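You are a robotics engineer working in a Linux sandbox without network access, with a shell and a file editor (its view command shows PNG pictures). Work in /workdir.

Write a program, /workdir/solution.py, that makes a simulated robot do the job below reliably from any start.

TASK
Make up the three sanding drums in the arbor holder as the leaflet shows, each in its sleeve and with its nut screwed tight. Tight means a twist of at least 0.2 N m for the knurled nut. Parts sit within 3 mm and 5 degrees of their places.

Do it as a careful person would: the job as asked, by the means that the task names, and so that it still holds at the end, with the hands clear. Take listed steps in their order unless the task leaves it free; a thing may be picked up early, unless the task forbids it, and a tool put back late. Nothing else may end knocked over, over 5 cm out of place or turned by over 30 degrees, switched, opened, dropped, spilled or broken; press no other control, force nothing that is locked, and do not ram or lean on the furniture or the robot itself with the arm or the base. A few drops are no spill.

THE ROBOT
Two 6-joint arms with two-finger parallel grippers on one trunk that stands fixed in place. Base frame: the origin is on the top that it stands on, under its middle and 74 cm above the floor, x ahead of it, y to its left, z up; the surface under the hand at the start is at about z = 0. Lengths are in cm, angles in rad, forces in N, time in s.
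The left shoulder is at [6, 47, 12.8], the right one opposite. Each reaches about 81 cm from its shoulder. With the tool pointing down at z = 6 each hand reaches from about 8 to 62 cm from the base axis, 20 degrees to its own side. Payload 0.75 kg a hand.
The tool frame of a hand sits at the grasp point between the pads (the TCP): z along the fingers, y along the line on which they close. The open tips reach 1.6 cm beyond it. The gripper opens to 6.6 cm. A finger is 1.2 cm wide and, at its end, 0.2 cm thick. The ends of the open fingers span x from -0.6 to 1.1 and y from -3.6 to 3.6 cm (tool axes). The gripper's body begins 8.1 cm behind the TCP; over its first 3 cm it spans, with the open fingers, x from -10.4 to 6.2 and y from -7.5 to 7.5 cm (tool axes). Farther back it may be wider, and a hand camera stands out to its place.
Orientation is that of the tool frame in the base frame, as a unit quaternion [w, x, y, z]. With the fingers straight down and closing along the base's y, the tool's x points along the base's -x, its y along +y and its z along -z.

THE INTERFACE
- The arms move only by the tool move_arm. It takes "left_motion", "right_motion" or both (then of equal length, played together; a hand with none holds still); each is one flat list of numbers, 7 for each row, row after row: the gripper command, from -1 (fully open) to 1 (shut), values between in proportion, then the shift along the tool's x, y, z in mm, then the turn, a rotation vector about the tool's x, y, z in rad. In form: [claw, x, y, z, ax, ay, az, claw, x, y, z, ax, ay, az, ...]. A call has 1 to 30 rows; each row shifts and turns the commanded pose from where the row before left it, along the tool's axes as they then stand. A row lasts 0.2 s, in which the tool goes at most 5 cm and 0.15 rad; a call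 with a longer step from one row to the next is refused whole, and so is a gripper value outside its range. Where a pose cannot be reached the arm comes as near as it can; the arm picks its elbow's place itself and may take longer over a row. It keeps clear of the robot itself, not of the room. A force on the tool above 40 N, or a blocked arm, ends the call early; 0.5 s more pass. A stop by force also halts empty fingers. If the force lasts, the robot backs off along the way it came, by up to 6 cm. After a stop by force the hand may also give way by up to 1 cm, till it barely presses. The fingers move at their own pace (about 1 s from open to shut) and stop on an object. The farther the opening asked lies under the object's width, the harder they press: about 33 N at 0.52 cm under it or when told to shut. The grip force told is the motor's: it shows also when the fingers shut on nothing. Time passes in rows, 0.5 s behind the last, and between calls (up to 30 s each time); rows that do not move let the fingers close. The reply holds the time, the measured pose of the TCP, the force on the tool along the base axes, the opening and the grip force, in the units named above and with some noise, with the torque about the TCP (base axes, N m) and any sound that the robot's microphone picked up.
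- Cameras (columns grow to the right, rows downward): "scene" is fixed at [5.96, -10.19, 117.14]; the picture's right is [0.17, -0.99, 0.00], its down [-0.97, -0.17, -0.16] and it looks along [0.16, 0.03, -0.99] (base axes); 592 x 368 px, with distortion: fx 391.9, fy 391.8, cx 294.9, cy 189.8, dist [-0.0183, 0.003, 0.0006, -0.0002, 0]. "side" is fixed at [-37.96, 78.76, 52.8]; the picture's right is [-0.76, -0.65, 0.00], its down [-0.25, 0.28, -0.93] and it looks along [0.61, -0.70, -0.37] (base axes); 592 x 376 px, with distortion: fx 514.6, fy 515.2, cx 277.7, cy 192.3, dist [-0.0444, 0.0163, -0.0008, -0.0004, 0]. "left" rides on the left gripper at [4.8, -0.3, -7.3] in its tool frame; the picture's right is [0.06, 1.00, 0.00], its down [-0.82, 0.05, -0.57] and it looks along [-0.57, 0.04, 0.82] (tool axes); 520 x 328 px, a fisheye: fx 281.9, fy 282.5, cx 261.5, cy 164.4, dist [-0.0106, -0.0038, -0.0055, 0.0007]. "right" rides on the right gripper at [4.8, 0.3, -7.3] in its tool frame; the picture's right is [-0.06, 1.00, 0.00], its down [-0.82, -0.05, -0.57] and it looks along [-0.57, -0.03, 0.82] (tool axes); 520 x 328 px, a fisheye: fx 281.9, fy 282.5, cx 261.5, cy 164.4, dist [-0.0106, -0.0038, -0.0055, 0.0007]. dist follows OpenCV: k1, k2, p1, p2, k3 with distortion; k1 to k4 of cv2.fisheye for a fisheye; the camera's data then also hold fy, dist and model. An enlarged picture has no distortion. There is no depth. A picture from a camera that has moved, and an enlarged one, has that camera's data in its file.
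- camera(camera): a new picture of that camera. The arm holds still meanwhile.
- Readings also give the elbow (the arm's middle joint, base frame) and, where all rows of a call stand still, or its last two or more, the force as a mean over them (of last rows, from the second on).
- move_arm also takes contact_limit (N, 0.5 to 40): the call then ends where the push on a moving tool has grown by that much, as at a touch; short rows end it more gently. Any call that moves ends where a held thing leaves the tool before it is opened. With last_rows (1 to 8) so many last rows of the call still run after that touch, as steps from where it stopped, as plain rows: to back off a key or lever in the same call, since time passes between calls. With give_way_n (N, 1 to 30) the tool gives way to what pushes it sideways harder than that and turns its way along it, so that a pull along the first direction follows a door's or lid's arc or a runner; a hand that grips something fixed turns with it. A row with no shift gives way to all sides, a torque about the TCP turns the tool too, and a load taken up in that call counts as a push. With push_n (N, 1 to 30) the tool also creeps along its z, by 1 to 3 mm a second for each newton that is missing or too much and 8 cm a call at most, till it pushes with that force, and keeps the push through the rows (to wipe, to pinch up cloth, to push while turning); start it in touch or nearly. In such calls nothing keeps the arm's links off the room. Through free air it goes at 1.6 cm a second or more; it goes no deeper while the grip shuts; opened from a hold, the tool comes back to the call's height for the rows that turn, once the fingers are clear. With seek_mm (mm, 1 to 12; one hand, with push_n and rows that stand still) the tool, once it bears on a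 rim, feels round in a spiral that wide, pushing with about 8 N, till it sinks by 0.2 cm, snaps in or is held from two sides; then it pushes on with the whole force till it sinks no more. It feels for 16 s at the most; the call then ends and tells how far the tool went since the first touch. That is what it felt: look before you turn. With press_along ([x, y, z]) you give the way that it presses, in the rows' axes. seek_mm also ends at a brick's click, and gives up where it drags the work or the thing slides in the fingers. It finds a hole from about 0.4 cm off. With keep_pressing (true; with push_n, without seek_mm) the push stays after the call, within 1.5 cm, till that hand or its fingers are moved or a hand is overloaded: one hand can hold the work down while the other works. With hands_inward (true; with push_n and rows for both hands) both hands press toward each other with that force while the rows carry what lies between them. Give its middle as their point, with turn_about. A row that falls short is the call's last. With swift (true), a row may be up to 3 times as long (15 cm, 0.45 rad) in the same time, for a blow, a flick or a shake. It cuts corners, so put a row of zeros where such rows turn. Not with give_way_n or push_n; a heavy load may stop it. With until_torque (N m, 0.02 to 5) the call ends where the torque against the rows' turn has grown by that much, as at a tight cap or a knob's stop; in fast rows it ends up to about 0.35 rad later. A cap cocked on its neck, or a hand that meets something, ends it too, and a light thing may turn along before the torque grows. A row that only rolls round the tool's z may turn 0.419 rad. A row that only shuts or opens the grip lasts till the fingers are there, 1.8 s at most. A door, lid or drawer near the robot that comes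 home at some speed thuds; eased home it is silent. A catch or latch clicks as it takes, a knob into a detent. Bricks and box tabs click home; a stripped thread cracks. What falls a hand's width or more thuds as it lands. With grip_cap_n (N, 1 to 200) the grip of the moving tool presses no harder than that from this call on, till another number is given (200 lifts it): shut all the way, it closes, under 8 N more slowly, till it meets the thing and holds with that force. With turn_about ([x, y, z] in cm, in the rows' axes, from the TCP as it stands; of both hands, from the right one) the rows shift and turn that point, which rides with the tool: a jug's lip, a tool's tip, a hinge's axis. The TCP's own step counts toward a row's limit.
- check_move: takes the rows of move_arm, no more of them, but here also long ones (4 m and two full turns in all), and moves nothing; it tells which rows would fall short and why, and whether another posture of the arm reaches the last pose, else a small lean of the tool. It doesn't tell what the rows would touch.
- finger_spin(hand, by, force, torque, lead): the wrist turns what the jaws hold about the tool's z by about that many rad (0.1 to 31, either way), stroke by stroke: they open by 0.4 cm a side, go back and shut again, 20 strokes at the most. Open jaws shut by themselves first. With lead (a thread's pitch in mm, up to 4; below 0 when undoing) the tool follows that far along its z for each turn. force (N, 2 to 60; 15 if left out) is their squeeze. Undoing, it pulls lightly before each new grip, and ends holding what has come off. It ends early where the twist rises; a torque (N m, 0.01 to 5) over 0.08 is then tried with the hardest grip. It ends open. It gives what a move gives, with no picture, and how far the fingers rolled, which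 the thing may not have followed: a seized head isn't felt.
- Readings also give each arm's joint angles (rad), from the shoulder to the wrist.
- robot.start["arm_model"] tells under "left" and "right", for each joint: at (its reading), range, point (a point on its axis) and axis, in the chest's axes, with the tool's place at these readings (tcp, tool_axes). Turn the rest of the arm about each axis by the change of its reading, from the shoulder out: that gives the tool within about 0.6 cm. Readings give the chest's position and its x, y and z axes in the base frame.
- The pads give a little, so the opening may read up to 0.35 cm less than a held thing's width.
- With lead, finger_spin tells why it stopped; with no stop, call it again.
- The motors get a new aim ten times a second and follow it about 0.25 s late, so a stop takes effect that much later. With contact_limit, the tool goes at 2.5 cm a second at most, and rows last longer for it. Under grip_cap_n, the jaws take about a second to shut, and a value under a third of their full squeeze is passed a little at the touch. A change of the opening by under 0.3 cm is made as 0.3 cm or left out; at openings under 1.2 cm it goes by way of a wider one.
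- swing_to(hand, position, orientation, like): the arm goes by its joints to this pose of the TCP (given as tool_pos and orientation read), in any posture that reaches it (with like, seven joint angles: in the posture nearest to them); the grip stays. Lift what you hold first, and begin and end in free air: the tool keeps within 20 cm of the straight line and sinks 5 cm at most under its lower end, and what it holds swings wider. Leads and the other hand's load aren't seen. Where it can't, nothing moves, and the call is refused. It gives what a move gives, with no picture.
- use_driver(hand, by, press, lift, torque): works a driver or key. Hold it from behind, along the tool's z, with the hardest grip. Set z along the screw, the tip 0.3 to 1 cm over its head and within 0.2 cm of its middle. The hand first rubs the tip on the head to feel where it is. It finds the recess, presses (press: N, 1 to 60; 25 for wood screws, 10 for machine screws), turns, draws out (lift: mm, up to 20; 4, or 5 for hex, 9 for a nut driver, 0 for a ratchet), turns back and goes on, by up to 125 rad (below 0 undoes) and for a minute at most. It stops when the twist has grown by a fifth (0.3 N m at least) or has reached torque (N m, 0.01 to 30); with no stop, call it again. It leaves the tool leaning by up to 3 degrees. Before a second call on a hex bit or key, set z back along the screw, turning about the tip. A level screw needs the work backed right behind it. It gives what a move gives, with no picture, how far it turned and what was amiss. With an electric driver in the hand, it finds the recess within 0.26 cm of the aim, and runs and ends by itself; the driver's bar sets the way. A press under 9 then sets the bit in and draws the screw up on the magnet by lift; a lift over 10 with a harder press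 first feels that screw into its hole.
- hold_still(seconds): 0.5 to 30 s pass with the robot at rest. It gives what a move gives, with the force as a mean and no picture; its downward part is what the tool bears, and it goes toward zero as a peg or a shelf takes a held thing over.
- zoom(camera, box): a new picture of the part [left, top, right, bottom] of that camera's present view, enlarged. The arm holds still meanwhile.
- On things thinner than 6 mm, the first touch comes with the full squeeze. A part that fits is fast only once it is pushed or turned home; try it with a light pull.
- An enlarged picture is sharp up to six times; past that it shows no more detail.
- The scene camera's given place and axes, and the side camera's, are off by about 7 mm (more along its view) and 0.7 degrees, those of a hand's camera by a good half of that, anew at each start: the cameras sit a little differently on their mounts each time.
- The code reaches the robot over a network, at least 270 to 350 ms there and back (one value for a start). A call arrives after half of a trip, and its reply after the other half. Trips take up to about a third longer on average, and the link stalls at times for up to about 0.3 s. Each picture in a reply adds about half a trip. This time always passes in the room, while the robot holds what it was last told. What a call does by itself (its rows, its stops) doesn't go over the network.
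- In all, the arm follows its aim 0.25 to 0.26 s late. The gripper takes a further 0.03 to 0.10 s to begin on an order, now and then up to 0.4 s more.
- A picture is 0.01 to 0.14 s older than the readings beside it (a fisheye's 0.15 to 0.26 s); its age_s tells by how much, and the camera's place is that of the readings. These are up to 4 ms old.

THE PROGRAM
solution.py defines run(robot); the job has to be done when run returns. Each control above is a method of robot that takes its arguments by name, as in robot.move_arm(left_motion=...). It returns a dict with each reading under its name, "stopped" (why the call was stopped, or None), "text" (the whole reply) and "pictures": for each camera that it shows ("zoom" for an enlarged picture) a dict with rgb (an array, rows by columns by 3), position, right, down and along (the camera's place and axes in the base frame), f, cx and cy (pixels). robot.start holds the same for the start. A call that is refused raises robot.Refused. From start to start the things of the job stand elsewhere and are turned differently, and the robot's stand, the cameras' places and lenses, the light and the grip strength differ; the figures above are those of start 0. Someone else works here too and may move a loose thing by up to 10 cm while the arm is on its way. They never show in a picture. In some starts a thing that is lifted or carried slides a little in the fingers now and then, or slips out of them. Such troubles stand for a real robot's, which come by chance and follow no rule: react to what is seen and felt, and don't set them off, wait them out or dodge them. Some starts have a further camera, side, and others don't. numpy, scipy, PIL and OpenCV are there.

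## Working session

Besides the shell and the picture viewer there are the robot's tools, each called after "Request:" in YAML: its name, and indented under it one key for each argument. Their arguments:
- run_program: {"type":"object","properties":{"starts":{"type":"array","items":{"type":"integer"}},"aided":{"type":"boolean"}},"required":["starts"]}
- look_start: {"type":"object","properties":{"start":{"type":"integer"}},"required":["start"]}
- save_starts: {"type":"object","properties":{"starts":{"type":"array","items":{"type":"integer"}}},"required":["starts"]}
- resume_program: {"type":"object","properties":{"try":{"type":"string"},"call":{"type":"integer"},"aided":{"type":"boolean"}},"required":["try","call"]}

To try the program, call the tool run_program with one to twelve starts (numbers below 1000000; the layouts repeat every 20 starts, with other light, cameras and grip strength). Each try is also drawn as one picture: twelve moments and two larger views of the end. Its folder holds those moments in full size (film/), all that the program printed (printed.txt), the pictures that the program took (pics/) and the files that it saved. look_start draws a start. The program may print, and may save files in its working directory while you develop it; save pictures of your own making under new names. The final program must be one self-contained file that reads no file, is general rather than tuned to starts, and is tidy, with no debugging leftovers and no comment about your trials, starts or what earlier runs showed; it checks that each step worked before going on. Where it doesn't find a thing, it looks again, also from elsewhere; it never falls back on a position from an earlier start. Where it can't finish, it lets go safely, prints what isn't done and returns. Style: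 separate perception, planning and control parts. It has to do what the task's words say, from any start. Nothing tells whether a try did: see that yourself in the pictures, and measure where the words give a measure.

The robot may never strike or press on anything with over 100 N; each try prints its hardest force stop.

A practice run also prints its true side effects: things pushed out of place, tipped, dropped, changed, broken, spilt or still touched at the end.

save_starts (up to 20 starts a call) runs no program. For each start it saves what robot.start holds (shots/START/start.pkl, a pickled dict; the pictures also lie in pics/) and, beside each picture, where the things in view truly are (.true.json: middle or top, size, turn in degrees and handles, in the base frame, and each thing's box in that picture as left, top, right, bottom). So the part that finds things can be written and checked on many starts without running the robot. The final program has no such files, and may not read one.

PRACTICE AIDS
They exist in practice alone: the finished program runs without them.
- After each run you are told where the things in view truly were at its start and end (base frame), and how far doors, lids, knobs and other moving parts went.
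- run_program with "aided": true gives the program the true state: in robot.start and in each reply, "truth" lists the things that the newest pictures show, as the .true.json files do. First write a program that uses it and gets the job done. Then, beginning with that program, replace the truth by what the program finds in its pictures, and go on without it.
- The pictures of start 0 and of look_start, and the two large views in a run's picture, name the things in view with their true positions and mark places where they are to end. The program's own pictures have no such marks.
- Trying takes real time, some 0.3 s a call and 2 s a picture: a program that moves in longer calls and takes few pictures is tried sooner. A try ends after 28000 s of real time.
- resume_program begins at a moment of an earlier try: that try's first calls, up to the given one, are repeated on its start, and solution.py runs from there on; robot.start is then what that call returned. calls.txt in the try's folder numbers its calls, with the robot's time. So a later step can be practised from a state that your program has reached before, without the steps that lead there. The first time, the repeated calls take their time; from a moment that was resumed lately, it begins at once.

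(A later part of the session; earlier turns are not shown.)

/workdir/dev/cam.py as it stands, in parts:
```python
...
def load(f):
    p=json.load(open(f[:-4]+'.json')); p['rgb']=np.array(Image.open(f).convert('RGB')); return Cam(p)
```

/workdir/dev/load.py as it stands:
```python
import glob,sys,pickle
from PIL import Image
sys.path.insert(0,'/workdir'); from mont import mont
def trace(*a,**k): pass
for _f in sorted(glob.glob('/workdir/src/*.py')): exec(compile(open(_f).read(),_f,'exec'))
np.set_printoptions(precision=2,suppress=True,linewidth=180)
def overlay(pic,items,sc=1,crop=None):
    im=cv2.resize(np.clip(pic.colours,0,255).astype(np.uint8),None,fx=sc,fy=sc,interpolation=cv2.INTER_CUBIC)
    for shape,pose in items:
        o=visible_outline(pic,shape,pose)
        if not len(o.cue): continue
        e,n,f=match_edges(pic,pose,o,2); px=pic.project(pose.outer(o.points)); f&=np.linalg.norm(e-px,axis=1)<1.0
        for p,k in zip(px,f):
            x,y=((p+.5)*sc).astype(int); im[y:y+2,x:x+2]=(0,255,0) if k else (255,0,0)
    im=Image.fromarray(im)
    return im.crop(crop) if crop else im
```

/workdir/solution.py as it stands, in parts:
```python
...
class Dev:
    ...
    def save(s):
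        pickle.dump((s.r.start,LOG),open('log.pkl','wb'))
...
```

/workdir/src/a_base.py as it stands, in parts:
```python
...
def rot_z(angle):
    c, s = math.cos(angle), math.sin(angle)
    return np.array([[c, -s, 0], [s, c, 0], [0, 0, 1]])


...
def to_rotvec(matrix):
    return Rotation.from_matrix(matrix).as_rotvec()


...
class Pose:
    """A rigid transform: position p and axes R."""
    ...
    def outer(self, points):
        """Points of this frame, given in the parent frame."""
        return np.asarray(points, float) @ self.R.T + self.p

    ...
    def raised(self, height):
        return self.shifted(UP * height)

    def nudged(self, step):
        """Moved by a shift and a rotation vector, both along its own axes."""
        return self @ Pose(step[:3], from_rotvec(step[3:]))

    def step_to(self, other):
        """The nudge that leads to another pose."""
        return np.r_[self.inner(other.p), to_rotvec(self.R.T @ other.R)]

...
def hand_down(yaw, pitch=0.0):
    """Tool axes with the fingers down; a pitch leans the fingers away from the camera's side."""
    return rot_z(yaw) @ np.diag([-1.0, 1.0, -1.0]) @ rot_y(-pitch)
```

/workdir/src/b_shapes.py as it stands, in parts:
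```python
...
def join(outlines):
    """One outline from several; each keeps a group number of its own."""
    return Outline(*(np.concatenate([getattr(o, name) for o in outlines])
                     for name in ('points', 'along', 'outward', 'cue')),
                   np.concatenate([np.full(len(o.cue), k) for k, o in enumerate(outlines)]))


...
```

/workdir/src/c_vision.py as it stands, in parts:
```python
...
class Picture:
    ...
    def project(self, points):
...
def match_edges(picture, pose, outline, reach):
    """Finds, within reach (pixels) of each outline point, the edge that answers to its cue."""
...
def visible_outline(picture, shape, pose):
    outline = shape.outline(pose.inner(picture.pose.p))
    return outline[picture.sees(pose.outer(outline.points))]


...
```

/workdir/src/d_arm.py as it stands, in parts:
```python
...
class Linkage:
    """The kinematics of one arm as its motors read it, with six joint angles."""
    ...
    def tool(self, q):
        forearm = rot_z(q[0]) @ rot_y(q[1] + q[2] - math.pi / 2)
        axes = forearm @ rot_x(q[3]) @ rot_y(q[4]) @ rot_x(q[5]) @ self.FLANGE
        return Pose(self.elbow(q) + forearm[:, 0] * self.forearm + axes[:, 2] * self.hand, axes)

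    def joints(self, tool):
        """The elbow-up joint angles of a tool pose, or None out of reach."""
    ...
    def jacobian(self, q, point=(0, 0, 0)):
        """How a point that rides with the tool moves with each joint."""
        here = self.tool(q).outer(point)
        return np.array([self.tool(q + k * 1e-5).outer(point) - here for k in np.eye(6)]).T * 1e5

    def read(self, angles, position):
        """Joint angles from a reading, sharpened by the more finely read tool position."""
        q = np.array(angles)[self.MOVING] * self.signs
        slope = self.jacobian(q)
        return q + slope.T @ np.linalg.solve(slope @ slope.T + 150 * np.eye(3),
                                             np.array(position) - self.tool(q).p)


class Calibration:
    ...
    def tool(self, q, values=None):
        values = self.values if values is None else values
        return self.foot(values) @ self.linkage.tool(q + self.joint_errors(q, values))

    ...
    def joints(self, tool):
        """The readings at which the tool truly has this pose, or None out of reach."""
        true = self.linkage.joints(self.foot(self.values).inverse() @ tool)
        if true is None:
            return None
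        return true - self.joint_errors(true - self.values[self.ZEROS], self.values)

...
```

View /tmp/a.png

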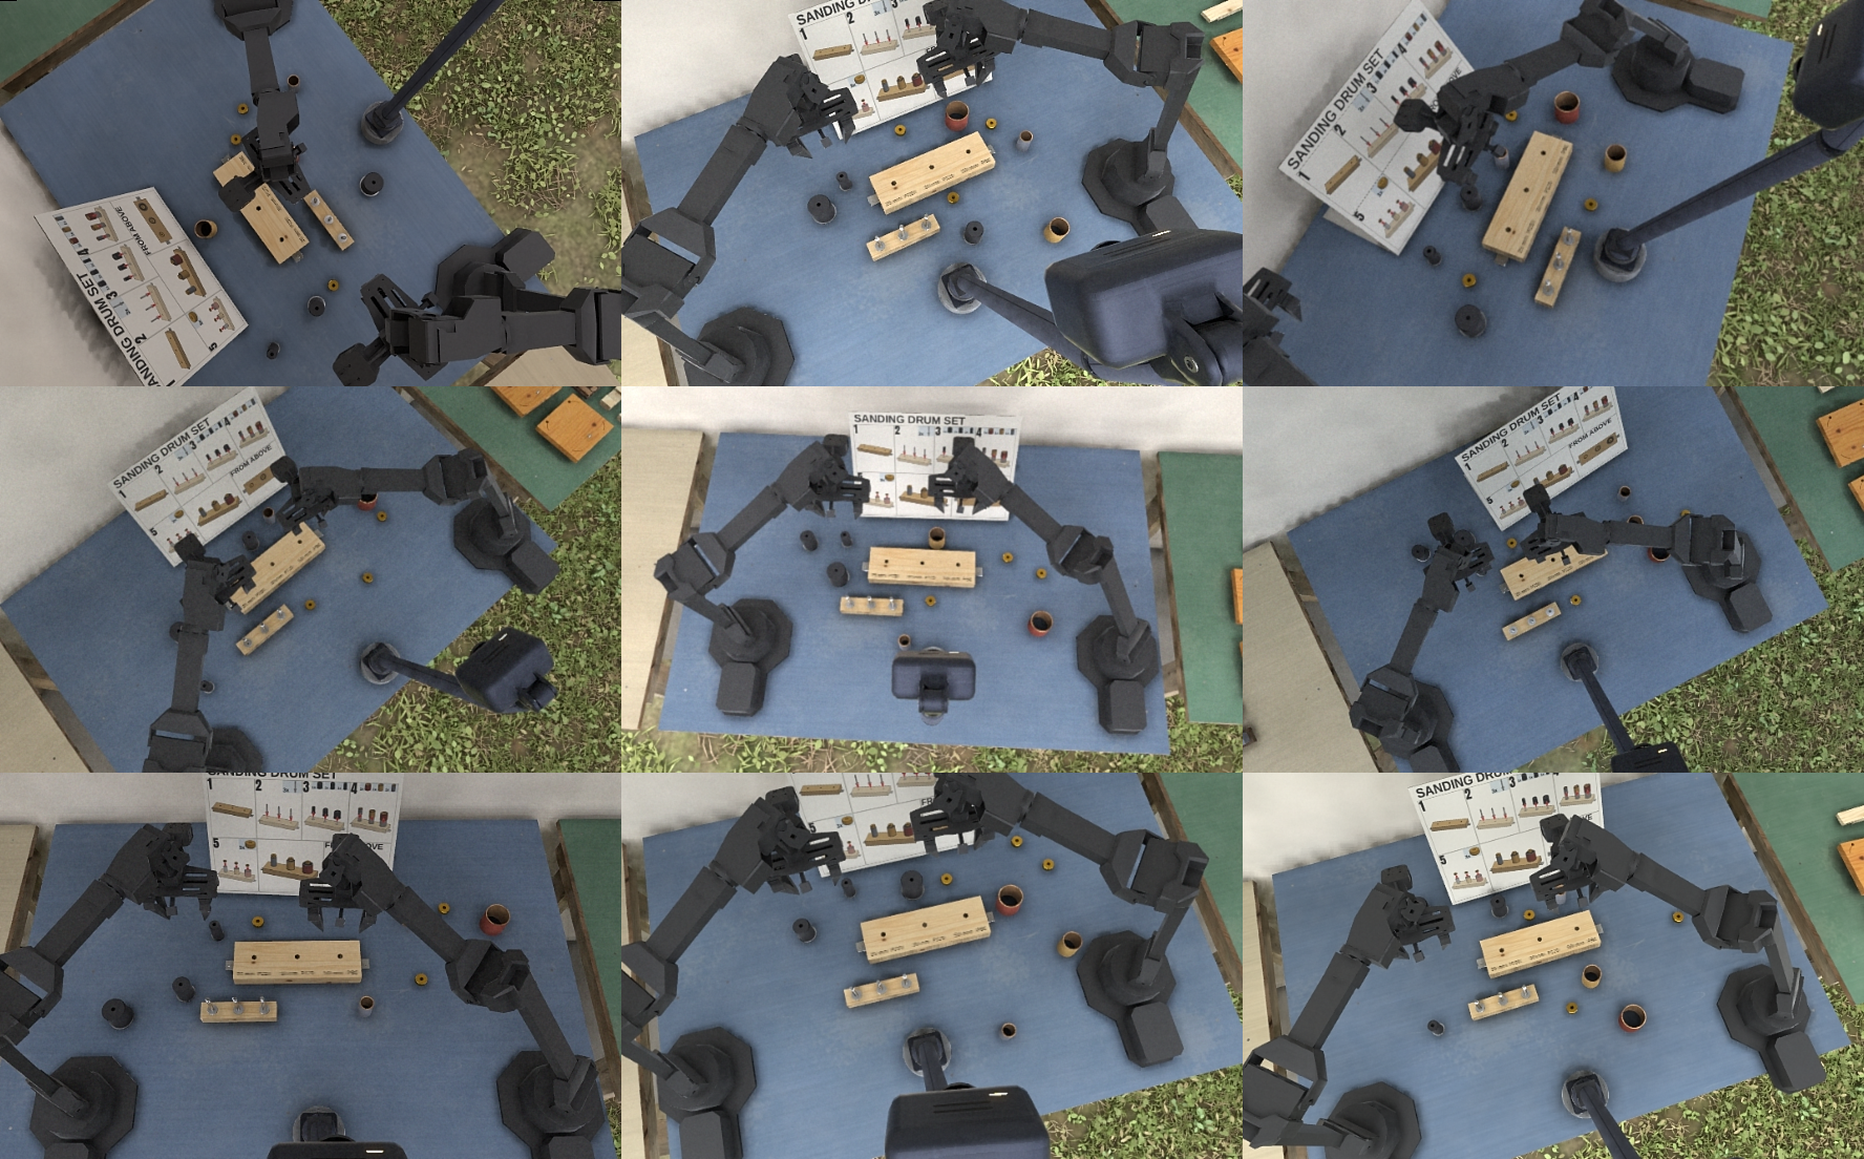

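```bash
cd /workdir && cat dev/e3.py; head -c 7000 runs/007_start0/out.txt; ls runs/006_start0 runs/007_start0
```

```text
def run(robot):
    d=Dev(robot); h='left'; f=open('out.txt','w')
    np.set_printoptions(precision=1,suppress=True,linewidth=170)
    def P(*a): print(*a,file=f,flush=True)
    def swing(p,R):
        d.call('swing_to',hand=h,position=list(map(float,p)),orientation=list(map(float,R2q(R))),like=d.last[h+'_joint angles']); d.cmd[h]=(np.array(p,float),R)
    def lag(): return 1000*(fineq(d.last,h)-ik(h,*d.cmd[h]))
    d.goto('right',[30,-42,24],down(0),frm='cmd')
    swing([22,8,16],down(-1.2)); P('swing',d.last['clock'],lag())
    q0=ik(h,*d.cmd[h])
    for j,st in ((0,2),(1,4),(2,4),(3,2),(4,2),(5,4)):
        o=[];oth=[]
        for k in [1,2,3,4,5,6,7,8,7,6,5,4,3,2,1,0,-1,-2,-3,-4,-3,-2,-1,0]:
            q=q0.copy(); q[j]+=k*st/1000
            d.goto(h,*fk(h,q),frm='cmd'); m=1000*(fineq(d.last,h)-q0); o.append(m[j]); oth.append(m)
        P('joint',j,'step',st,np.array(o)); P('    range others',np.ptp(oth,axis=0))
    for step in (3,1,.3):
        for z in (19,16,13.5,16):
            d.goto(h,[22,8,z],down(-1.2),frm='cmd',step=step); a=lag()
            d.call('hold_still',seconds=1); b=lag(); d.call('hold_still',seconds=3); P('z',z,step,a,b,lag())
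    t=d.last['clock']; swing([22,8,16.2],down(-1.2)); P('small swing',d.last['clock']-t,lag())
    d.grip[h]=1
    d.goto(h,[22.5,-1,9],down(-1.2),frm='cmd'); P('above',d.last[h+'_tool_pos'],lag(),d.last[h+'_contact_force'])
    r=d.goto(h,[22.5,-1,2],down(-1.2),frm='cmd',step=.4,contact_limit=4); P('touch',r[h+'_tool_pos'],r['stopped'],r[h+'_contact_force']); P(r['text'][:200])
    r=d.call('hold_still',seconds=1); P('still',r[h+'_tool_pos'],r[h+'_contact_force'])
    r=d.send(h,[[1,0,0,-10,0,0,0]]*3); P('up 3',r[h+'_tool_pos'],r[h+'_contact_force'])
    r=d.send(h,[[1,0,0,0,0,0,0]]*20,push_n=5); P('push5',r[h+'_tool_pos'],r['stopped'],r[h+'_contact_force']); P(r['text'][:200],r['text'][-300:])
    r=d.send(h,[[1,0,0,0,0,0,0]]*10,push_n=15); P('push15',r[h+'_tool_pos'],r['stopped'],r[h+'_contact_force'])
    r=d.call('hold_still',seconds=1); P('still',r[h+'_tool_pos'],r[h+'_contact_force'])
    for i in range(6):
        r=d.send(h,[[1,0,0,3,0,0,0]]); P('down 3mm',r[h+'_tool_pos'],r[h+'_contact_force'],r['stopped'])
    for i in range(10):
        r=d.send(h,[[1,0,0,-5,0,0,0]]); P('up 5mm',r[h+'_tool_pos'],r[h+'_contact_force'])
    d.save()
grip 0.0 25.9
grip 3.3 0.1
left [10.5, 12, 13] [10.48 11.91 13.06] None
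runs/006_start0:
calls.txt
film
film.png
log.pkl
out.txt
pics
printed.txt
solution.py

runs/007_start0:
calls.txt
film
film.png
fingers.png
fingers_f.png
out.txt
over_arbor_f.png
pics
printed.txt
shut.png
shut_f.png
solution.py
```

```bash
cd /workdir && cat runs/006_start0/out.txt
```

```text
swing 3.8 [ 0.9  6.4 19.9  1.7  1.5 -4.5]
joint 0 step 2 [ 0.7  0.5  1.1  1.1  1.6  6.1 10.3 12.5 12.6 12.7 12.7 12.6 12.5  8.2  6.2  3.9  1.7  0.5  0.4 -1.9 -2.1 -2.  -2.  -2. ]
    range others [14.8  4.8  9.9  5.3  5.   9. ]
joint 1 step 4 [14.2 14.5 17.5 18.7 28.2 28.4 37.3 37.5 37.6 38.2 38.2 37.7 37.4 35.2 33.9 32.2 27.7 22.7 17.6 10.7 10.6 10.3 10.3 10.5]
    range others [ 1.1 27.9  2.2  3.5 12.4  2. ]
joint 2 step 4 [ 8.   7.5  8.3 17.5 24.  29.5 31.3 36.5 36.8 36.6 36.8 34.7 31.7 27.7 24.9 20.5  7.4  7.2  5.3  1.3  1.1  1.5  1.1  2. ]
    range others [ 1.2  1.9 35.7  4.4 10.2  0. ]
joint 3 step 2 [ 0.1  4.8  4.9  4.9  4.9  9.  11.8 11.9 12.  12.  12.  10.3 10.3 10.3 10.2 -0.1 -1.8 -1.8 -1.8 -2.  -2.8 -3.  -3.   0.3]
    range others [ 1.1  1.1  6.3 15.   7.2  4. ]
joint 4 step 2 [ 2.4  2.6  2.3  4.2  4.5  4.5  9.2  9.4  9.4  9.4  8.9  8.3  4.2  3.9  3.9  3.8  3.7  0.4 -0.4 -0.5 -2.9 -2.9 -2.9 -2.7]
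    range others [ 0.9  1.5  3.2  2.4 12.3  0. ]
joint 5 step 4 [  0.5   4.5   5.5  11.5  12.5  12.5  26.5  28.5  28.5  28.5  25.5  25.5  16.5  14.5  14.5   2.5   2.5   0.5   0.5 -13.5 -13.5 -13.5  -8.5  -4.5]
    range others [ 0.8  1.2  2.8  4.8  8.7 42. ]
z 19 3 [-0.6 24.4 21.8  3.  -2.9 -4.5] [-1.  24.1 19.5  2.8 -1.  -4.5] [-1.1 22.5 17.7  3.2 -1.  -2.5]
z 16 3 [-0.4 11.7  6.6  3.1  0.4 -4.5] [-0.6 10.6 14.2  3.  -4.6 -4.5] [-0.9 10.4 15.5  3.3 -4.2 -2.5]
z 13.5 3 [-0.9  3.1  4.2  2.8  1.8 -4.5] [-0.7  4.2  6.9  2.9 -2.2 -2.5] [-1.2  4.9  8.2  3.1 -3.  -2.5]
z 16 3 [-1.  21.6 17.6  3.2 -2.3 -2.5] [-1.6 20.6 14.2  3.   0.8 -2.5] [-1.7 19.5 13.1  2.9  0.6 -2.5]
z 19 1 [-1.6 29.6 15.1  3.  -0.8 -2.5] [-1.6 28.9 13.3  3.  -0.2 -2.5] [-1.  28.4 10.3  3.3  0.7 -2.5]
z 16 1 [-0.9 17.2 -4.9  3.3  6.7 -2.5] [-1.3 17.  -3.6  3.1  6.3 -1.5] [-0.8 17.3 -2.3  1.9  5.6 -1.5]
z 13.5 1 [-0.1 10.1 -5.   2.2  5.5 -1.5] [-0.2 10.9 -4.2  2.1  4.9 -1.5] [-0.5 11.8 -2.9  2.   5.  -1.5]
z 16 1 [-0.3 27.1 21.   2.1 -3.  -1.5] [-0.8 26.2 18.8  1.9 -0.7 -1.5] [-0.4 25.5 17.1  2.  -1.1 -1.5]
z 19 0.3 [-1.  29.  18.   1.8 -0.5 -1.5] [-0.8 27.8 16.7  1.9 -0.6 -1.5] [-0.8 26.9 14.1  1.9  0.3 -1.5]
z 16 0.3 [-0.4 15.4 -7.2  2.1  7.7 -1.5] [-0.6 15.9 -3.5  2.   5.9 -1.5] [-0.7 15.4 -1.1  1.9  4.5 -1.5]
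z 13.5 0.3 [ 0.1  9.9 -4.7  2.3  5.  -1.5] [-0.2 10.2 -3.8  2.2  4.5 -1.5] [-0.6 10.9 -1.7  2.   4.3 -1.5]
z 16 0.3 [-1.1 27.3 20.4  1.7 -1.6 -1.5] [-1.  26.  19.4  1.8 -1.2 -1.5] [-1.3 24.6 17.3  1.6 -1.  -1.5]
small swing 1.0 [-1.1 25.7 17.5  1.7 -0.4 -1.5]
above [22.55, -0.3, 7.89] [ 6.2  6.  27.6 -1.8 -5.4 11.7] [-1.7, 5.8, -0.5]
touch [22.59, -0.54, 4.42] stopped in row 13 (left hand): the force on the tool changed by as much as was asked; the commanded pose now lies on the row's line, as far along as the tool got [-1.9, 3.1, -0.1]
clock: 250.9
left_tool_pos: [22.59, -0.54, 4.42]
left_orientation: [-0.008, 0.566, 0.824, 0.005]
left_contact_force: [-1.9, 3.1, -0.1]
left_wrist_torque: [-0.02, -0.06, 0.0]
left_finger_gap: 0.0
left_
still [22.55, -0.38, 4.43] [-1.9, 4.1, -0.3]
up 3 [22.5, -0.35, 6.26] [0.3, 0.0, -2.3]
push5 [22.69, -0.85, 4.43] None [-1.0, 2.2, 4.4]
clock: 259.0
left_tool_pos: [22.69, -0.85, 4.43]
left_orientation: [-0.003, 0.566, 0.825, 0.003]
left_contact_force: [-1.0, 2.2, 4.4]
left_mean force: [0.48, -1.04, 3.32]
left_wrist_torque: [-0.07, -0 nger_gap: 6.59
right_grip_force: 0.0
right_joint angles: [0.201, -0.386, 0.0, 1.918, 0.0, 1.607, 0.197]
right_elbow: [0.4, -48.11, 42.8]
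left joints allow a turn about the tool's z of: [2.967, -2.967]
chest position: [0.0, -0.01, 12.79]
chest axes: [[1.0, 0.0, 0.0], [0.0, 1.0, 0.0], [0.0, 0.0, 1.0]]
push15 [22.69, -0.84, 4.43] None [-0.3, 2.4, 16.4]
still [22.69, -0.84, 4.43] [-1.0, 3.1, 16.5]
down 3mm [22.69, -0.84, 4.43] [-2.1, 7.2, 18.1] None
down 3mm [22.69, -0.84, 4.43] [-2.4, 7.5, 21.9] None
down 3mm [22.7, -0.83, 4.42] [-2.4, 9.4, 25.9] None
down 3mm [22.7, -0.83, 4.42] [-2.8, 11.1, 28.0] None
down 3mm [22.7, -0.83, 4.42] [-2.8, 12.5, 32.4] None
down 3mm [22.7, -0.83, 4.42] [-4.0, 13.9, 34.6] None
up 5mm [22.69, -0.83, 4.42] [-3.7, 10.1, 29.6]
up 5mm [22.69, -0.83, 4.43] [-2.4, 9.8, 23.5]
up 5mm [22.69, -0.83, 4.43] [-3.2, 12.0, 19.1]
up 5mm [22.69, -0.83, 4.43] [-2.0, 6.9, 11.7]
up 5mm [22.69, -0.84, 4.43] [-1.9, 4.8, 7.6]
up 5mm [22.69, -0.84, 4.43] [-1.3, 4.2, 2.4]
up 5mm [22.57, -0.53, 4.46] [-2.2, 5.1, -0.5]
up 5mm [22.56, -0.49, 4.59] [-1.1, 3.3, -0.5]
up 5mm [22.5, -0.39, 4.77] [-0.1, 1.3, -1.3]
up 5mm [22.46, -0.3, 4.93] [-0.7, 1.4, -2.0]
```

```bash
cd /workdir/dev && cat > t3.py <<'E'
from load import *
def qR(q): return Rotation.from_quat([q[1],q[2],q[3],q[0]]).as_matrix()
def series(run):
    start,LOG=pickle.load(open(f'../runs/{run}/log.pkl','rb'))
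    L={h:Linkage(start,h) for h in SIDES}; cmd={h:None for h in SIDES}; out=[]
    for i,(n,tag,kw,r) in enumerate(LOG):
        h=None
        if n=='swing_to': h=kw['hand']; cmd[h]=Pose(kw['position'],qR(kw['orientation']))
        if n=='move_arm':
            h='left' if 'left_motion' in kw else 'right'
            if cmd[h] is not None:
                for row in np.reshape(kw[h+'_motion'],(-1,7)): cmd[h]=cmd[h].nudged(np.r_[row[1:4]/10,row[4:]])
            if r['stopped'] or 'push_n' in kw: cmd[h]=None
        if h and cmd[h] is not None:
            q=L[h].read(r[h+'_joint angles'],r[h+'_tool_pos']); qc=L[h].joints(cmd[h])
            if qc is None: continue
            T=L[h].tool(q); Jv=L[h].jacobian(q)/100; Jw=np.array([to_rotvec(L[h].tool(q+k*1e-5).R@T.R.T) for k in np.eye(6)]).T*1e5
            tau=Jv.T@r[h+'_contact_force']+Jw.T@r[h+'_wrist_torque']
            out.append((i,h,q,q-qc,tau,L[h]))
    return out
if __name__=='__main__':
  for run in ('006_start0','008_start0'):
    S=series(run)
    lag=np.array([s[3] for s in S]); tau=np.array([s[4] for s in S]); q=np.array([s[2] for s in S]); ok=np.abs(lag).max(1)<.05
    G=np.c_[np.ones(len(q)),np.sin(q[:,1]+S[0][5].crank),np.sin(q[:,1]+q[:,2]),np.sin(q[:,1]+q[:,2]+q[:,4])]
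    for j in range(6):
        A=np.c_[lag[:,j],G if run[2]=='8' else G[:,:1]][ok]; c=np.linalg.lstsq(A,tau[ok,j],rcond=None)[0]
        print(run,j,c.round(2),'res',(A@c-tau[ok,j]).std().round(3),'tau range',np.percentile(tau[ok,j],[2,50,98]).round(2),'lag',np.percentile(lag[ok,j]*1000,[2,50,98]).round(1))
E
python3 t3.py
```

```text
006_start0 0 [28.17 -0.02] res 0.207 tau range [-0.45 -0.02  0.41] lag [-4.8 -0.7  5.8]
006_start0 1 [40.51 -0.54] res 0.365 tau range [-0.72 -0.    0.96] lag [ 5.8 13.6 30.2]
006_start0 2 [95.18 -0.69] res 0.556 tau range [-1.13  0.02  1.61] lag [-4.9  7.8 20.4]
006_start0 3 [-2.17 -0.01] res 0.103 tau range [-0.19 -0.02  0.2 ] lag [-2.8  1.8  4.3]
006_start0 4 [48.15  0.02] res 0.374 tau range [-0.63 -0.    0.92] lag [-5.1  0.4  6.8]
006_start0 5 [ 4.93 -0.01] res 0.031 tau range [-0.07 -0.01  0.07] lag [-5.5  2.4  9.2]
008_start0 0 [ 4.05 -0.37  0.01  0.37 -0.04] res 0.179 tau range [-0.44 -0.01  0.3 ] lag [-18.6   3.6  18.9]
008_start0 1 [17.22 -2.58 -0.28  2.5  -0.36] res 0.374 tau range [-0.82 -0.3   0.94] lag [-4.2  6.9 24.2]
008_start0 2 [79.69 -0.96  0.73  0.24  0.  ] res 0.583 tau range [-1.36 -0.63  1.74] lag [-5.   2.5 26.8]
008_start0 3 [-7.22  0.37  0.02 -0.38 -0.31] res 0.132 tau range [-0.3   0.03  0.23] lag [-23.1  -0.7  10.5]
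008_start0 4 [-20.88  -1.05   0.4    1.09  -0.04] res 0.382 tau range [-0.64 -0.07  0.98] lag [-13.2  -0.7   7.5]
008_start0 5 [ 2.13  0.03  0.   -0.03 -0.04] res 0.03 tau range [-0.08  0.01  0.07] lag [-12.9   5.6  25.5]
```

```bash
cd /workdir/dev && python3 -c "
from t3 import *
start,LOG=pickle.load(open('../runs/008_start0/log.pkl','rb'))
print(LOG[-1][3]['text'][:500], LOG[-1][3]['stopped'])
print(LOG[-5][3]['text'][:300], LOG[-5][3]['stopped'])
for s in series('008_start0'): print(s[0],LOG[s[0]][0],s[1],s[2],(s[3]*1000).round(0),s[4])
import glob
for f in glob.glob('../runs/*/log.pkl'):
    for n,tag,kw,r in pickle.load(open(f,'rb'))[1]:
        if n=='check_move': print({k:v for k,v in r.items() if k!='truth'})
" | cut -c1-600 | head -80
```

```text
clock: 104.2
left_tool_pos: [12.1, 19.24, 18.25]
left_orientation: [0.029, 0.614, 0.788, 0.013]
left_contact_force: [0.4, -0.2, -0.3]
left_wrist_torque: [0.02, -0.01, 0.02]
left_finger_gap: 0.66
left_grip_force: 32.5
left_joint angles: [1.396, -0.251, 0.0, 1.995, -0.059, 1.374, 0.082]
left_elbow: [5.68, 48.69, 43.3]
right_tool_pos: [1.82, -30.56, 17.95]
right_orientation: [0.043, 0.789, -0.61, 0.061]
right_contact_force: [-0.3, -3.2, -2.2]
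right_wrist_torque: [0.02, -0.05, -0.01]
right_finger_ga None
clock: 99.8
left_tool_pos: [12.1, 19.23, 18.25]
left_orientation: [0.029, 0.614, 0.788, 0.013]
left_contact_force: [-0.7, -0.2, -0.6]
left_wrist_torque: [-0.01, 0.0, -0.01]
left_finger_gap: 0.66
left_grip_force: 32.4
left_joint angles: [1.396, -0.251, 0.0, 1.995, -0.059, 1.374, 0.082]
left_elbow: [5 None
0 swing_to left [-1.43 -0.05  1.84  0.06  1.32 -0.11] [3. 6. 2. 0. 3. 4.] [ 0.3  -0.4  -0.66  0.22 -0.15  0.05]
1 swing_to right [ 0.47 -0.34  1.93  0.    1.58  0.45] [ -7.  12.   2.   3.  -4. -12.] [-0.31 -0.33 -1.08 -0.3  -0.53 -0.03]
4 move_arm left [-1.43 -0.05  1.84  0.06  1.32 -0.11] [3. 6. 4. 0. 3. 3.] [-0.37 -0.1  -0.26 -0.18 -0.17  0.02]
7 move_arm left [-1.43 -0.05  1.84  0.06  1.32 -0.11] [ 2.  7.  4. -0. -1.  3.] [-0.02 -0.28 -0.22 -0.   -0.05  0.03]
8 move_arm left [-1.47  0.03  1.84  0.06  1.23 -0.16] [10. -0.  3. -2.  3. 10.] [ 0.12 -0.46 -0.92  0.14 -0.38  0.01]
9 move_arm left [-1.48  0.04  1.85  0.06  1.22 -0.17] [ 5.  4. -2. -0.  7.  6.] [ 0.29 -0.51 -0.6   0.17 -0.08  0.04]
10 move_arm left [-1.48  0.04  1.86  0.06  1.21 -0.17] [ 5.  5. -1. -1.  5.  6.] [-0.25 -0.61 -0.7  -0.13 -0.12  0.  ]
13 move_arm left [-1.48  0.12  1.95  0.07  1.04 -0.17] [-1.  6.  0.  5.  2. -8.] [ 0.21 -0.67 -0.65  0.09 -0.07 -0.01]
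14 move_arm left [-1.48  0.12  1.96  0.07  1.02 -0.17] [-1.  8. -4.  6.  4. -6.] [-0.05 -0.4  -0.33 -0.01  0.03  0.04]
15 move_arm left [-1.48  0.12  1.97  0.06  1.01 -0.17] [ 1.  9. -2.  1.  0. -2.] [ 0.06 -0.68 -0.93  0.02 -0.27 -0.05]
16 move_arm left [-1.48  0.12  1.98  0.06  1.01 -0.17] [ 1.  9. -1.  1. -1. -2.] [ 0.13 -0.74 -1.11  0.1  -0.36  0.01]
19 move_arm left [-1.49  0.03  1.78  0.06  1.33 -0.16] [-3. 27. 14. -2.  3.  3.] [ 0.2   1.07  0.93  0.07  0.01 -0.01]
22 move_arm left [-1.22  0.21  1.38  0.06  1.53  0.36] [-3.  6. 15.  2.  4. -6.] [ 0.04  0.37  1.54 -0.06  0.97 -0.03]
23 swing_to right [ 0.99 -0.16  1.95  0.41  0.92 -0.78] [ -2.   4.   8. -10.   6.  14.] [ 0.27 -0.13  0.42  0.09  0.41  0.04]
24 move_arm right [ 1.01  0.12  2.17  2.05  0.63 -2.38] [ -3.  -3.   4. -33. -13.  24.] [-0.63 -0.81 -0.59  0.21 -0.    0.02]
25 move_arm right [ 1.02  0.13  2.18  2.1   0.64 -2.42] [-4.  1.  6. -9. -5.  8.] [-0.38 -0.85 -0.89  0.23  0.09  0.02]
32 move_arm left [-1.22  0.22  1.37  0.06  1.52 -1.19] [-1. 12.  4.  2. -3. 14.] [ 0.08 -0.71 -1.06  0.08 -0.45  0.02]
39 move_arm left [-1.12 -0.05  1.81 -0.2   0.94  0.57] [ -4.  24.   0.   9.  10. -12.] [-0.14 -0.45 -1.57 -0.18 -0.79 -0.04]
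42 move_arm left [-1.21  0.21  1.38  0.05  1.52  1.36] [ 7.  9. 18. -7. -3. -6.] [-0.1   0.55  1.75 -0.16  1.02 -0.04]
45 move_arm left [-1.21  0.22  1.38  0.06  1.53 -0.29] [ 4. 12. 12.  0.  4. 13.] [-0.03  0.85  1.73 -0.04  0.86  0.05]
48 move_arm right [ 0.77 -0.42  2.14  0.5   1.09 -1.  ] [ 17.  14.  26.   2. -13.   1.] [-0.01  0.9   1.34 -0.31  0.3  -0.01]
49 move_arm left [-1.39 -0.24  1.98  0.06  1.37 -0.08] [ 8. 15.  2. -2. -0.  1.] [-0.19 -0.21 -1.16 -0.1  -0.59 -0.03]
52 move_arm right [ 0.97 -0.37  2.1   0.    1.45  0.15] [ -9.   3.  16.   1.  -5. -10.] [-0.16  0.3   1.33 -0.23  0.5  -0.1 ]
53 move_arm right [ 0.98 -0.18  2.38 -0.    0.97  0.16] [ 3.  2. -4. -1.  7.  4.] [-0.07 -0.51 -0.73 -0.11 -0.09 -0.07]
54 move_arm right [ 0.98 -0.17  2.4   0.    0.94  0.16] [ 6.  7. -2. -1.  0.  6.] [-0.02 -0.47 -0.46  0.02  0.09  0.02]
55 move_arm right [ 0.98 -0.17  2.4   0.    0.94  0.16] [ 8.  9. -5. -0.  0.  9.] [ 0.04 -0.09 -0.23  0.06 -0.05  0.01]
58 move_arm right [ 1.21 -0.56  2.9  -1.11  0.34  1.41] [-20.  15.  -5.  17. -10. -16.] [-0.06 -0.33 -1.07 -0.16 -0.07 -0.01]
59 move_arm right [ 1.22 -0.57  2.92 -1.18  0.34  1.47] [-18.   8.   0. -10. -13.  -6.] [-0.14 -0.47 -1.3  -0.23 -0.01 -0.04]
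62 move_arm right [ 0.98 -0.38  2.11 -0.    1.45  0.16] [ 6. -3. 27. -2. -9.  5.] [-0.03  0.05  0.91 -0.03  0.51  0.03]
63 move_arm right [ 0.23 -0.51  2.2  -0.    1.48  0.01] [24. -3. 18. -3. -7. 23.] [ 0.11 -0.31 -1.17  0.18 -0.41  0.03]
64 move_arm right [ 0.22 -0.39  2.44 -0.    1.12  0.  ] [14.  7.  1. -3. -5. 14.] [-0.02 -0.39 -0.76  0.06 -0.11  0.04]
65 move_arm right [ 0.21 -0.39  2.45 -0.    1.11 -0.01] [13. 12.  3. -3. -5. 14.] [ 0.08 -0.22 -1.16  0.23 -0.59  0.08]
66 move_arm right [ 0.21 -0.39  2.45 -0.    1.11 -0.01] [11. 14.  3. -3. -6. 11.] [ 0.16 -0.22 -1.08  0.21 -0.53  0.03]
69 move_arm right [ 0.23 -1.02  2.91 -0.04  0.58  0.04] [ 10.  13.   1. -15.  -4.  20.] [ 0.07 -0.37 -1.14  0.03 -0.38  0.  ]
70 move_arm right [ 0.23 -1.03  2.92 -0.04  0.58  0.04] [ 15.   6.   1. -20.   2.  29.] [-0.1  -0.17 -0.62 -0.07 -0.33  0.01]
73 move_arm right [ 0.21 -0.52  2.21 -0.    1.47 -0.01] [  9.  -7.  27.  -2. -10.   9.] [-0.17  0.41  1.04 -0.15  0.24  0.01]
74 move_arm right [ 1.84 -0.68  2.32  0.    1.54  0.04] [-1. -0. 25.  1. -6.  9.] [0.02 0.24 0.9  0.05 0.39 0.02]
75 move_arm right [ 1.85 -0.58  2.57 -0.    1.18  0.04] [ 6.  1.  4. -1. -1.  9.] [ 0.02 -0.23 -0.6   0.08 -0.06  0.03]
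76 move_arm right [ 1.85 -0.58  2.58 -0.    1.17  0.03] [10.  3.  2. -1.  0.  9.] [ 0.01 -0.29 -0.84  0.14 -0.13  0.07]
77 move_arm right [ 1.85 -0.58  2.58 -0.    1.16  0.03] [12.  7.  1. -1. -3. 11.] [ 0.07 -0.13 -0.21  0.22  0.13  0.05]
80 move_arm right [ 1.92 -1.24  2.9  -0.09  0.92  0.15] [-405.  180.  -56.  307. -103. -479.] [ 0.04 -0.28 -0.94  0.01 -0.45  0.01]
81 move_arm right [ 1.94 -1.25  2.91 -0.11  0.93  0.18] [-829.  180.  -61.  488. -322. -881.] [ 0.03 -0.37 -1.06 -0.1  -0.49 -0.05]
84 move_arm right [ 1.83 -0.52  2.23 -0.01  1.58  0.  ] [-19. 160. -65.  -6.  32. -24.] [0.17 0.21 1.3  0.17 0.53 0.02]
```

```bash
cd /workdir && df -h . /tmp | cat; free -g; ls runs/008_start0/pics | head -20; ls runs/008_start0/pics | wc -l; du -sh runs/008_start0/pics runs/008_start0/log.pkl; cat runs/008_start0/pics/004_zoom.json 2>/dev/null | head -30; python3 - <<'E'
import pickle,numpy as np,glob
from PIL import Image
start,LOG=pickle.load(open('runs/008_start0/log.pkl','rb'))
P=[(k,p) for n,t,kw,r in LOG for k,p in r['pictures'].items()]
F=sorted(glob.glob('runs/008_start0/pics/*.png')); print(len(P),len(F))
print({k:v for k,v in P[1][1].items() if k!='rgb'}); print({k:v for k,v in P[0][1].items() if k!='rgb'})
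for f in F[:6]:
    a=np.array(Image.open(f).convert('RGB')); print(f,[i for i,(k,p) in enumerate(P) if p['rgb'].shape==a.shape and (p['rgb']==a).all()])
print(LOG[2][3].keys(), LOG[3][3]['text'])
E
```

```text
Filesystem      Size  Used Avail Use% Mounted on
/dev/vda        252G  1.9G   80G   3% /
/dev/vda        252G  1.9G   80G   3% /
               total        used        free      shared  buff/cache   available
Mem:               3           0           3           0           0           3
Swap:              0           0           0
000_left.json
000_left.png
000_right.json
000_right.png
000_scene.json
000_scene.png
000_side.json
000_side.png
003_left.json
003_left.png
004_zoom.json
004_zoom.png
007_left.json
007_left.png
008_zoom.json
008_zoom.png
014_left.json
014_left.png
015_zoom.json
015_zoom.png
92
14M	runs/008_start0/pics
30M	runs/008_start0/log.pkl
{"position": [10.13, 17.79, 23.72], "right": [0.9538, 0.2959, 0.0522], "down": [0.2045, -0.7665, 0.6088], "along": [0.2201, -0.57, -0.7916], "f": 414.7, "cx": 253.2, "cy": 311.1, "age_s": 0.248}42 46
{'position': array([10.13, 17.79, 23.72]), 'right': array([0.9538, 0.2959, 0.0522]), 'down': array([ 0.2045, -0.7665,  0.6088]), 'along': array([ 0.2201, -0.57  , -0.7916]), 'f': 414.7, 'cx': 253.2, 'cy': 311.1, 'age_s': 0.248}
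{'position': array([10.13, 17.78, 23.72]), 'right': array([0.9538, 0.2959, 0.0521]), 'down': array([ 0.2045, -0.7663,  0.609 ]), 'along': array([ 0.2201, -0.5702, -0.7915]), 'f': 281.9, 'cx': 261.5, 'cy': 164.4, 'fy': 282.5, 'dist': array([-0.0106, -0.0038, -0.0055,  0.0007]), 'model': 'fisheye', 'age_s': 0.248}
runs/008_start0/pics/000_left.png []
runs/008_start0/pics/000_right.png []
runs/008_start0/pics/000_scene.png []
runs/008_start0/pics/000_side.png []
runs/008_start0/pics/003_left.png [0]
runs/008_start0/pics/004_zoom.png [1]
dict_keys(['stopped', 'text', 'taken', 'truth', 'pictures']) 1.47 times; it has an f, cx and cy of its own
```

```bash
cd /workdir && cat > build.py <<'E'
"""build.py final | dev [experiment.py]: joins src/*.py into solution.py"""
import sys,glob,re,ast
mode=sys.argv[1]
text='\n'.join(open(f).read().rstrip('\n')+'\n\n' for f in sorted(glob.glob('/workdir/src/*.py'))).rstrip('\n')+'\n'
if mode=='final':
    tree=ast.parse(text); drop=set()
    for n in ast.walk(tree):
        if isinstance(n,ast.Expr) and isinstance(n.value,ast.Call) and getattr(n.value.func,'id','') in('trace','draw'):
            drop|=set(range(n.lineno,n.end_lineno+1))
    text=''.join(l for k,l in enumerate(text.splitlines(True),1) if k not in drop)
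    ast.parse(text)
else:
    for f in sys.argv[2:]: text+='\n\n'+open(f).read()
    text+='\n\n'+open('/workdir/dev/harness.py').read()
open('/workdir/solution.py','w').write(text)
print(len(text.splitlines()),'lines')
E
cat > dev/harness.py <<'E'
# ---- dev harness ----
import pickle as _pickle, traceback as _tb, time as _time
from PIL import Image as _Image
np.set_printoptions(precision=2,suppress=True,linewidth=190)
class _Dev: out=None; log=[]; robot=None; clock=0; truth={}; n=0
def _fmt(a):
    if isinstance(a,(float,np.floating)): return '%.3f'%a
    if isinstance(a,Pose): return '<%s tilt %.1f yaw %.0f>'%(a.p,math.degrees(min(a.tilt,math.pi-a.tilt)),math.degrees(a.yaw))
    return str(a)
def trace(*a):
    print('[%d %.0fs]'%(len(_Dev.log),_Dev.clock),*map(_fmt,a),file=_Dev.out,flush=True)
def draw(name,pic,items):
    im=np.clip(pic.colours,0,255).astype(np.uint8)
    for shape,pose in items:
        o=visible_outline(pic,shape,pose)
        if not len(o.cue): continue
        e,n,f=match_edges(pic,pose,o,2); px=pic.project(pose.outer(o.points)); f&=np.linalg.norm(e-px,axis=1)<1.0
        for p,k in zip(px,f):
            x,y=np.round(p).astype(int); im[y:y+2,x:x+2]=(0,255,0) if k else (255,0,0)
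    _Dev.n+=1
    _Image.fromarray(im).save('v%03d_%03d_%s.jpg'%(len(_Dev.log),_Dev.n,name.replace(' ','_')),quality=90)
class _Logged:
    def __init__(s,robot): s._r=robot; s.start=robot.start; s.Refused=robot.Refused
    def __getattr__(s,name):
        def call(**kw):
            try: r=getattr(s._r,name)(**kw)
            except s.Refused as e:
                trace('REFUSED',name,e); _Dev.log.append((name,None,kw,{'refused':str(e)})); raise
            slim=dict(r); slim['pictures']={k:{a:b for a,b in p.items() if a!='rgb'} for k,p in r.get('pictures',{}).items()}
            _Dev.log.append((name,None,kw,slim)); _Dev.clock=r.get('clock',_Dev.clock)
            if r.get('truth'): _Dev.truth=r['truth']
            if r.get('stopped'): trace('STOPPED',name,r['stopped'][:200])
            return r
        return call
_run=run
def run(robot):
    _Dev.out=open('out.txt','w'); _Dev.log=[]; t=_time.time()
    try: _run(_Logged(robot))
    except Exception: trace(_tb.format_exc()); print(_tb.format_exc()[-600:])
    finally:
        trace('END real',_time.time()-t,'cpu',_time.process_time()); _pickle.dump((robot.start,_Dev.log),open('log.pkl','wb'))
E
cat > dev/x1.py <<'E'
def qR(R): return [float(v) for v in np.roll(Rotation.from_matrix(R).as_quat(),1)]
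def run(robot):
  for side,sg in (('left',1),('right',-1)):
    L=Linkage(robot.start,side); S={}
    def take(r): S['q']=L.read(r[side+'_joint angles'],r[side+'_tool_pos']); S['r']=r
    def swing(q):
        T=L.tool(q); take(robot.swing_to(hand=side,position=T.p.tolist(),orientation=qR(T.R),like=S['r'][side+'_joint angles'])); S['c']=q
    def go(qs):
        rows=[]
        for q in qs:
            s=L.tool(S['c']).step_to(L.tool(q)); n=int(max(np.linalg.norm(s[:3])/4,np.linalg.norm(s[3:])/.13))+1; a=S['c']
            for k in range(n):
                s=L.tool(a+(q-a)*k/n).step_to(L.tool(a+(q-a)*(k+1)/n)); rows.append([-1,*(s[:3]*10),*s[3:]])
            S['c']=q
        for k in range(0,len(rows),30): take(robot.move_arm(**{side+'_motion':np.ravel(rows[k:k+30]).tolist()}))
    take(robot.start)
    for r,pitch,z in ((38,0,19),(50,0,19),(55.5,0,15),(60,.45,19)):
        a=-sg*1.25; T=Pose(np.array([6+r*math.cos(a),sg*47+r*math.sin(a),z]),hand_down(a,pitch)); rot=rot_z(a)
        q0=L.joints(T)
        def err(T=T): return (L.tool(S['q']).outer([0,0,4])-T.outer([0,0,4]))@rot*10
        (swing if r==38 else lambda q:go([q]))(q0-[0,.02,.01,0,0,0]); trace(side,r,'q',q0,'arrive',err())
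        # A: plain corrections, then steps
        o=[]
        for i in range(5): go([S['c']+.7*(q0-S['q'])]); o.append(err())
        trace(' A',*o); o=[]
        for k in range(1,6):
            T1=T.raised(-.2*k); q1=L.joints(T1); qp=L.joints(T.raised(-.2*(k-1)))
            go([S['c']+q1-qp+.5*(qp-S['q'])]); o.append(err(T1))
        trace('   steps',*o)
        # B: repeated strokes
        for rate in (.25,):
            def stroke(off,depth):
                top=L.joints(T.raised(1.0))+off; n=int(round((1.0+depth)/rate))
                go([top+np.array([sg*.03,-.02,-.02,.02,.02,.03])*k for k in (1,1,.5,0,0)]+[L.joints(T.raised(1.0-(1.0+depth)*k/n))+off for k in range(1,n+1)])
            off=-np.array([0,.01,0,0,0,0]); o=[]
            for i in range(6):
                stroke(off,0); o.append(err())
                if i<3: off=off+q0-S['q']
            trace(' B',*o); o=[]
            for d in (.25,.5,.75,1.0): stroke(off,d); o.append(err(T.raised(-d)))
            trace('   deep',*o,'off',off*1000); o=[]
            for k in range(4): take(robot.hold_still(seconds=2)); o.append(err(T.raised(-1)))
            trace('   creep',*o)
    go([L.joints(Pose((28,sg*55,24),hand_down(0)))])
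E
python3 build.py dev dev/x1.py
```

```text
712 lines
```

Request:
run_program:
  starts: [0,20]
  aided: true

```text
start 0: the program ran to its end; ended at 210 s after 101 calls; force stops 0; side effects: none; picture: runs/009_start0/film.png
truly, at the start (base frame, cm): arbor middle [10.5, 12.0, 5.0], turned -90.0 degrees; small rubber drum middle [25.3, 27.2, 2.7], turned 121.0 degrees; small sanding sleeve middle [31.2, -18.9, 2.5], turned 125.0 degrees; arbor middle [10.5, 6.5, 5.0], turned -73.0 degrees; medium rubber drum middle [31.8, 15.5, 2.7], turned -100.0 degrees; medium sanding sleeve middle [25.6, -42.7, 2.5], turned -9.0 degrees; arbor middle [10.5, 1.0, 5.0], turned -56.0 degrees; large rubber drum middle [32.5, 2.4, 2.7], turned 78.0 degrees; large sanding sleeve middle [0.7, -31.4, 2.5], turned 122.0 degrees; knurled nut middle [3.7, 14.9, 0.7], turned -139.0 degrees; knurled nut middle [36.1, -12.2, 0.7], turned 58.0 degrees; knurled nut middle [19.0, -26.4, 0.7], turned 21.0 degrees
truly, at the end (base frame, cm): arbor middle [10.5, 12.0, 5.0], turned -90.0 degrees; small rubber drum middle [25.3, 27.2, 2.7], turned 121.0 degrees; small sanding sleeve middle [31.2, -18.9, 2.5], turned 125.0 degrees; arbor middle [10.5, 6.5, 5.0], turned -73.0 degrees; medium rubber drum middle [31.8, 15.5, 2.7], turned -100.0 degrees; medium sanding sleeve middle [25.6, -42.7, 2.5], turned -9.0 degrees; arbor middle [10.5, 1.0, 5.0], turned -56.0 degrees; large rubber drum middle [32.5, 2.4, 2.7], turned 78.0 degrees; large sanding sleeve middle [0.7, -31.4, 2.5], turned 122.0 degrees; knurled nut middle [3.7, 14.9, 0.7], turned -139.0 degrees; knurled nut middle [36.1, -12.2, 0.7], turned 58.0 degrees; knurled nut middle [19.0, -26.4,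 0.7], turned 21.0 degrees; leaflet middle [50.5, -1.2, 13.3], turned -92.0 degrees
", line 640, in go
    for k in range(0,len(rows),30): take(robot.move_arm(**{side+'_motion':np.ravel(rows[k:k+30]).tolist()}))
                                         ~~~~~~~~~~~~~~^^^^^^^^^^^^^^^^^^^^^^^^^^^^^^^^^^^^^^^^^^^^^^^^^^^^
  File "solution.py", line 697, in call
    try: r=getattr(s._r,name)(**kw)
           ~~~~~~~~~~~~~~~~~~^^^^^^
           ~~~~~~~~~~~~^^
Refused: row 1 steps farther than a row can; nothing moved

start 20: the program ran to its end; ended at 69 s after 37 calls; force stops 2, the hardest at 43 N; side effects: none; picture: runs/009_start20/film.png
truly, at the start (base frame, cm): arbor middle [10.5, 12.0, 5.0], turned -90.0 degrees; small rubber drum middle [25.3, 27.2, 2.7], turned 121.0 degrees; small sanding sleeve middle [31.2, -18.9, 2.5], turned 125.0 degrees; arbor middle [10.5, 6.5, 5.0], turned -73.0 degrees; medium rubber drum middle [31.8, 15.5, 2.7], turned -100.0 degrees; medium sanding sleeve middle [25.6, -42.7, 2.5], turned -9.0 degrees; arbor middle [10.5, 1.0, 5.0], turned -56.0 degrees; large rubber drum middle [32.5, 2.4, 2.7], turned 78.0 degrees; large sanding sleeve middle [0.7, -31.4, 2.5], turned 122.0 degrees; knurled nut middle [3.7, 14.9, 0.7], turned -139.0 degrees; knurled nut middle [36.1, -12.2, 0.7], turned 58.0 degrees; knurled nut middle [19.0, -26.4, 0.7], turned 21.0 degrees; leaflet middle [50.5, -1.2, 13.3], turned -92.0 degrees
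truly, at the end (base frame, cm): arbor middle [10.5, 12.0, 5.0], turned -90.0 degrees; small rubber drum middle [25.3, 27.2, 2.7], turned 121.0 degrees; small sanding sleeve middle [31.2, -18.9, 2.5], turned 125.0 degrees; arbor middle [10.5, 6.5, 5.0], turned -73.0 degrees; medium rubber drum middle [31.8, 15.5, 2.7], turned -100.0 degrees; medium sanding sleeve middle [25.6, -42.7, 2.5], turned -9.0 degrees; arbor middle [10.5, 1.0, 5.0], turned -56.0 degrees; large rubber drum middle [32.5, 2.4, 2.7], turned 78.0 degrees; large sanding sleeve middle [0.7, -31.4, 2.5], turned 122.0 degrees; knurled nut middle [3.7, 14.9, 0.7], turned -139.0 degrees; knurled nut middle [36.1, -12.2, 0.7], turned 58.0 degrees; knurled nut middle [19.0, -26.4, 0.7], turned 21.0 degrees; leaflet middle [50.5, -1.2, 13.3], turned -92.0 degrees
", line 640, in go
    for k in range(0,len(rows),30): take(robot.move_arm(**{side+'_motion':np.ravel(rows[k:k+30]).tolist()}))
                                         ~~~~~~~~~~~~~~^^^^^^^^^^^^^^^^^^^^^^^^^^^^^^^^^^^^^^^^^^^^^^^^^^^^
  File "solution.py", line 697, in call
    try: r=getattr(s._r,name)(**kw)
           ~~~~~~~~~~~~~~~~~~^^^^^^
           ~~~~~~~~~~~~^^
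Refused: row 1 steps farther than a row can; nothing moved
```

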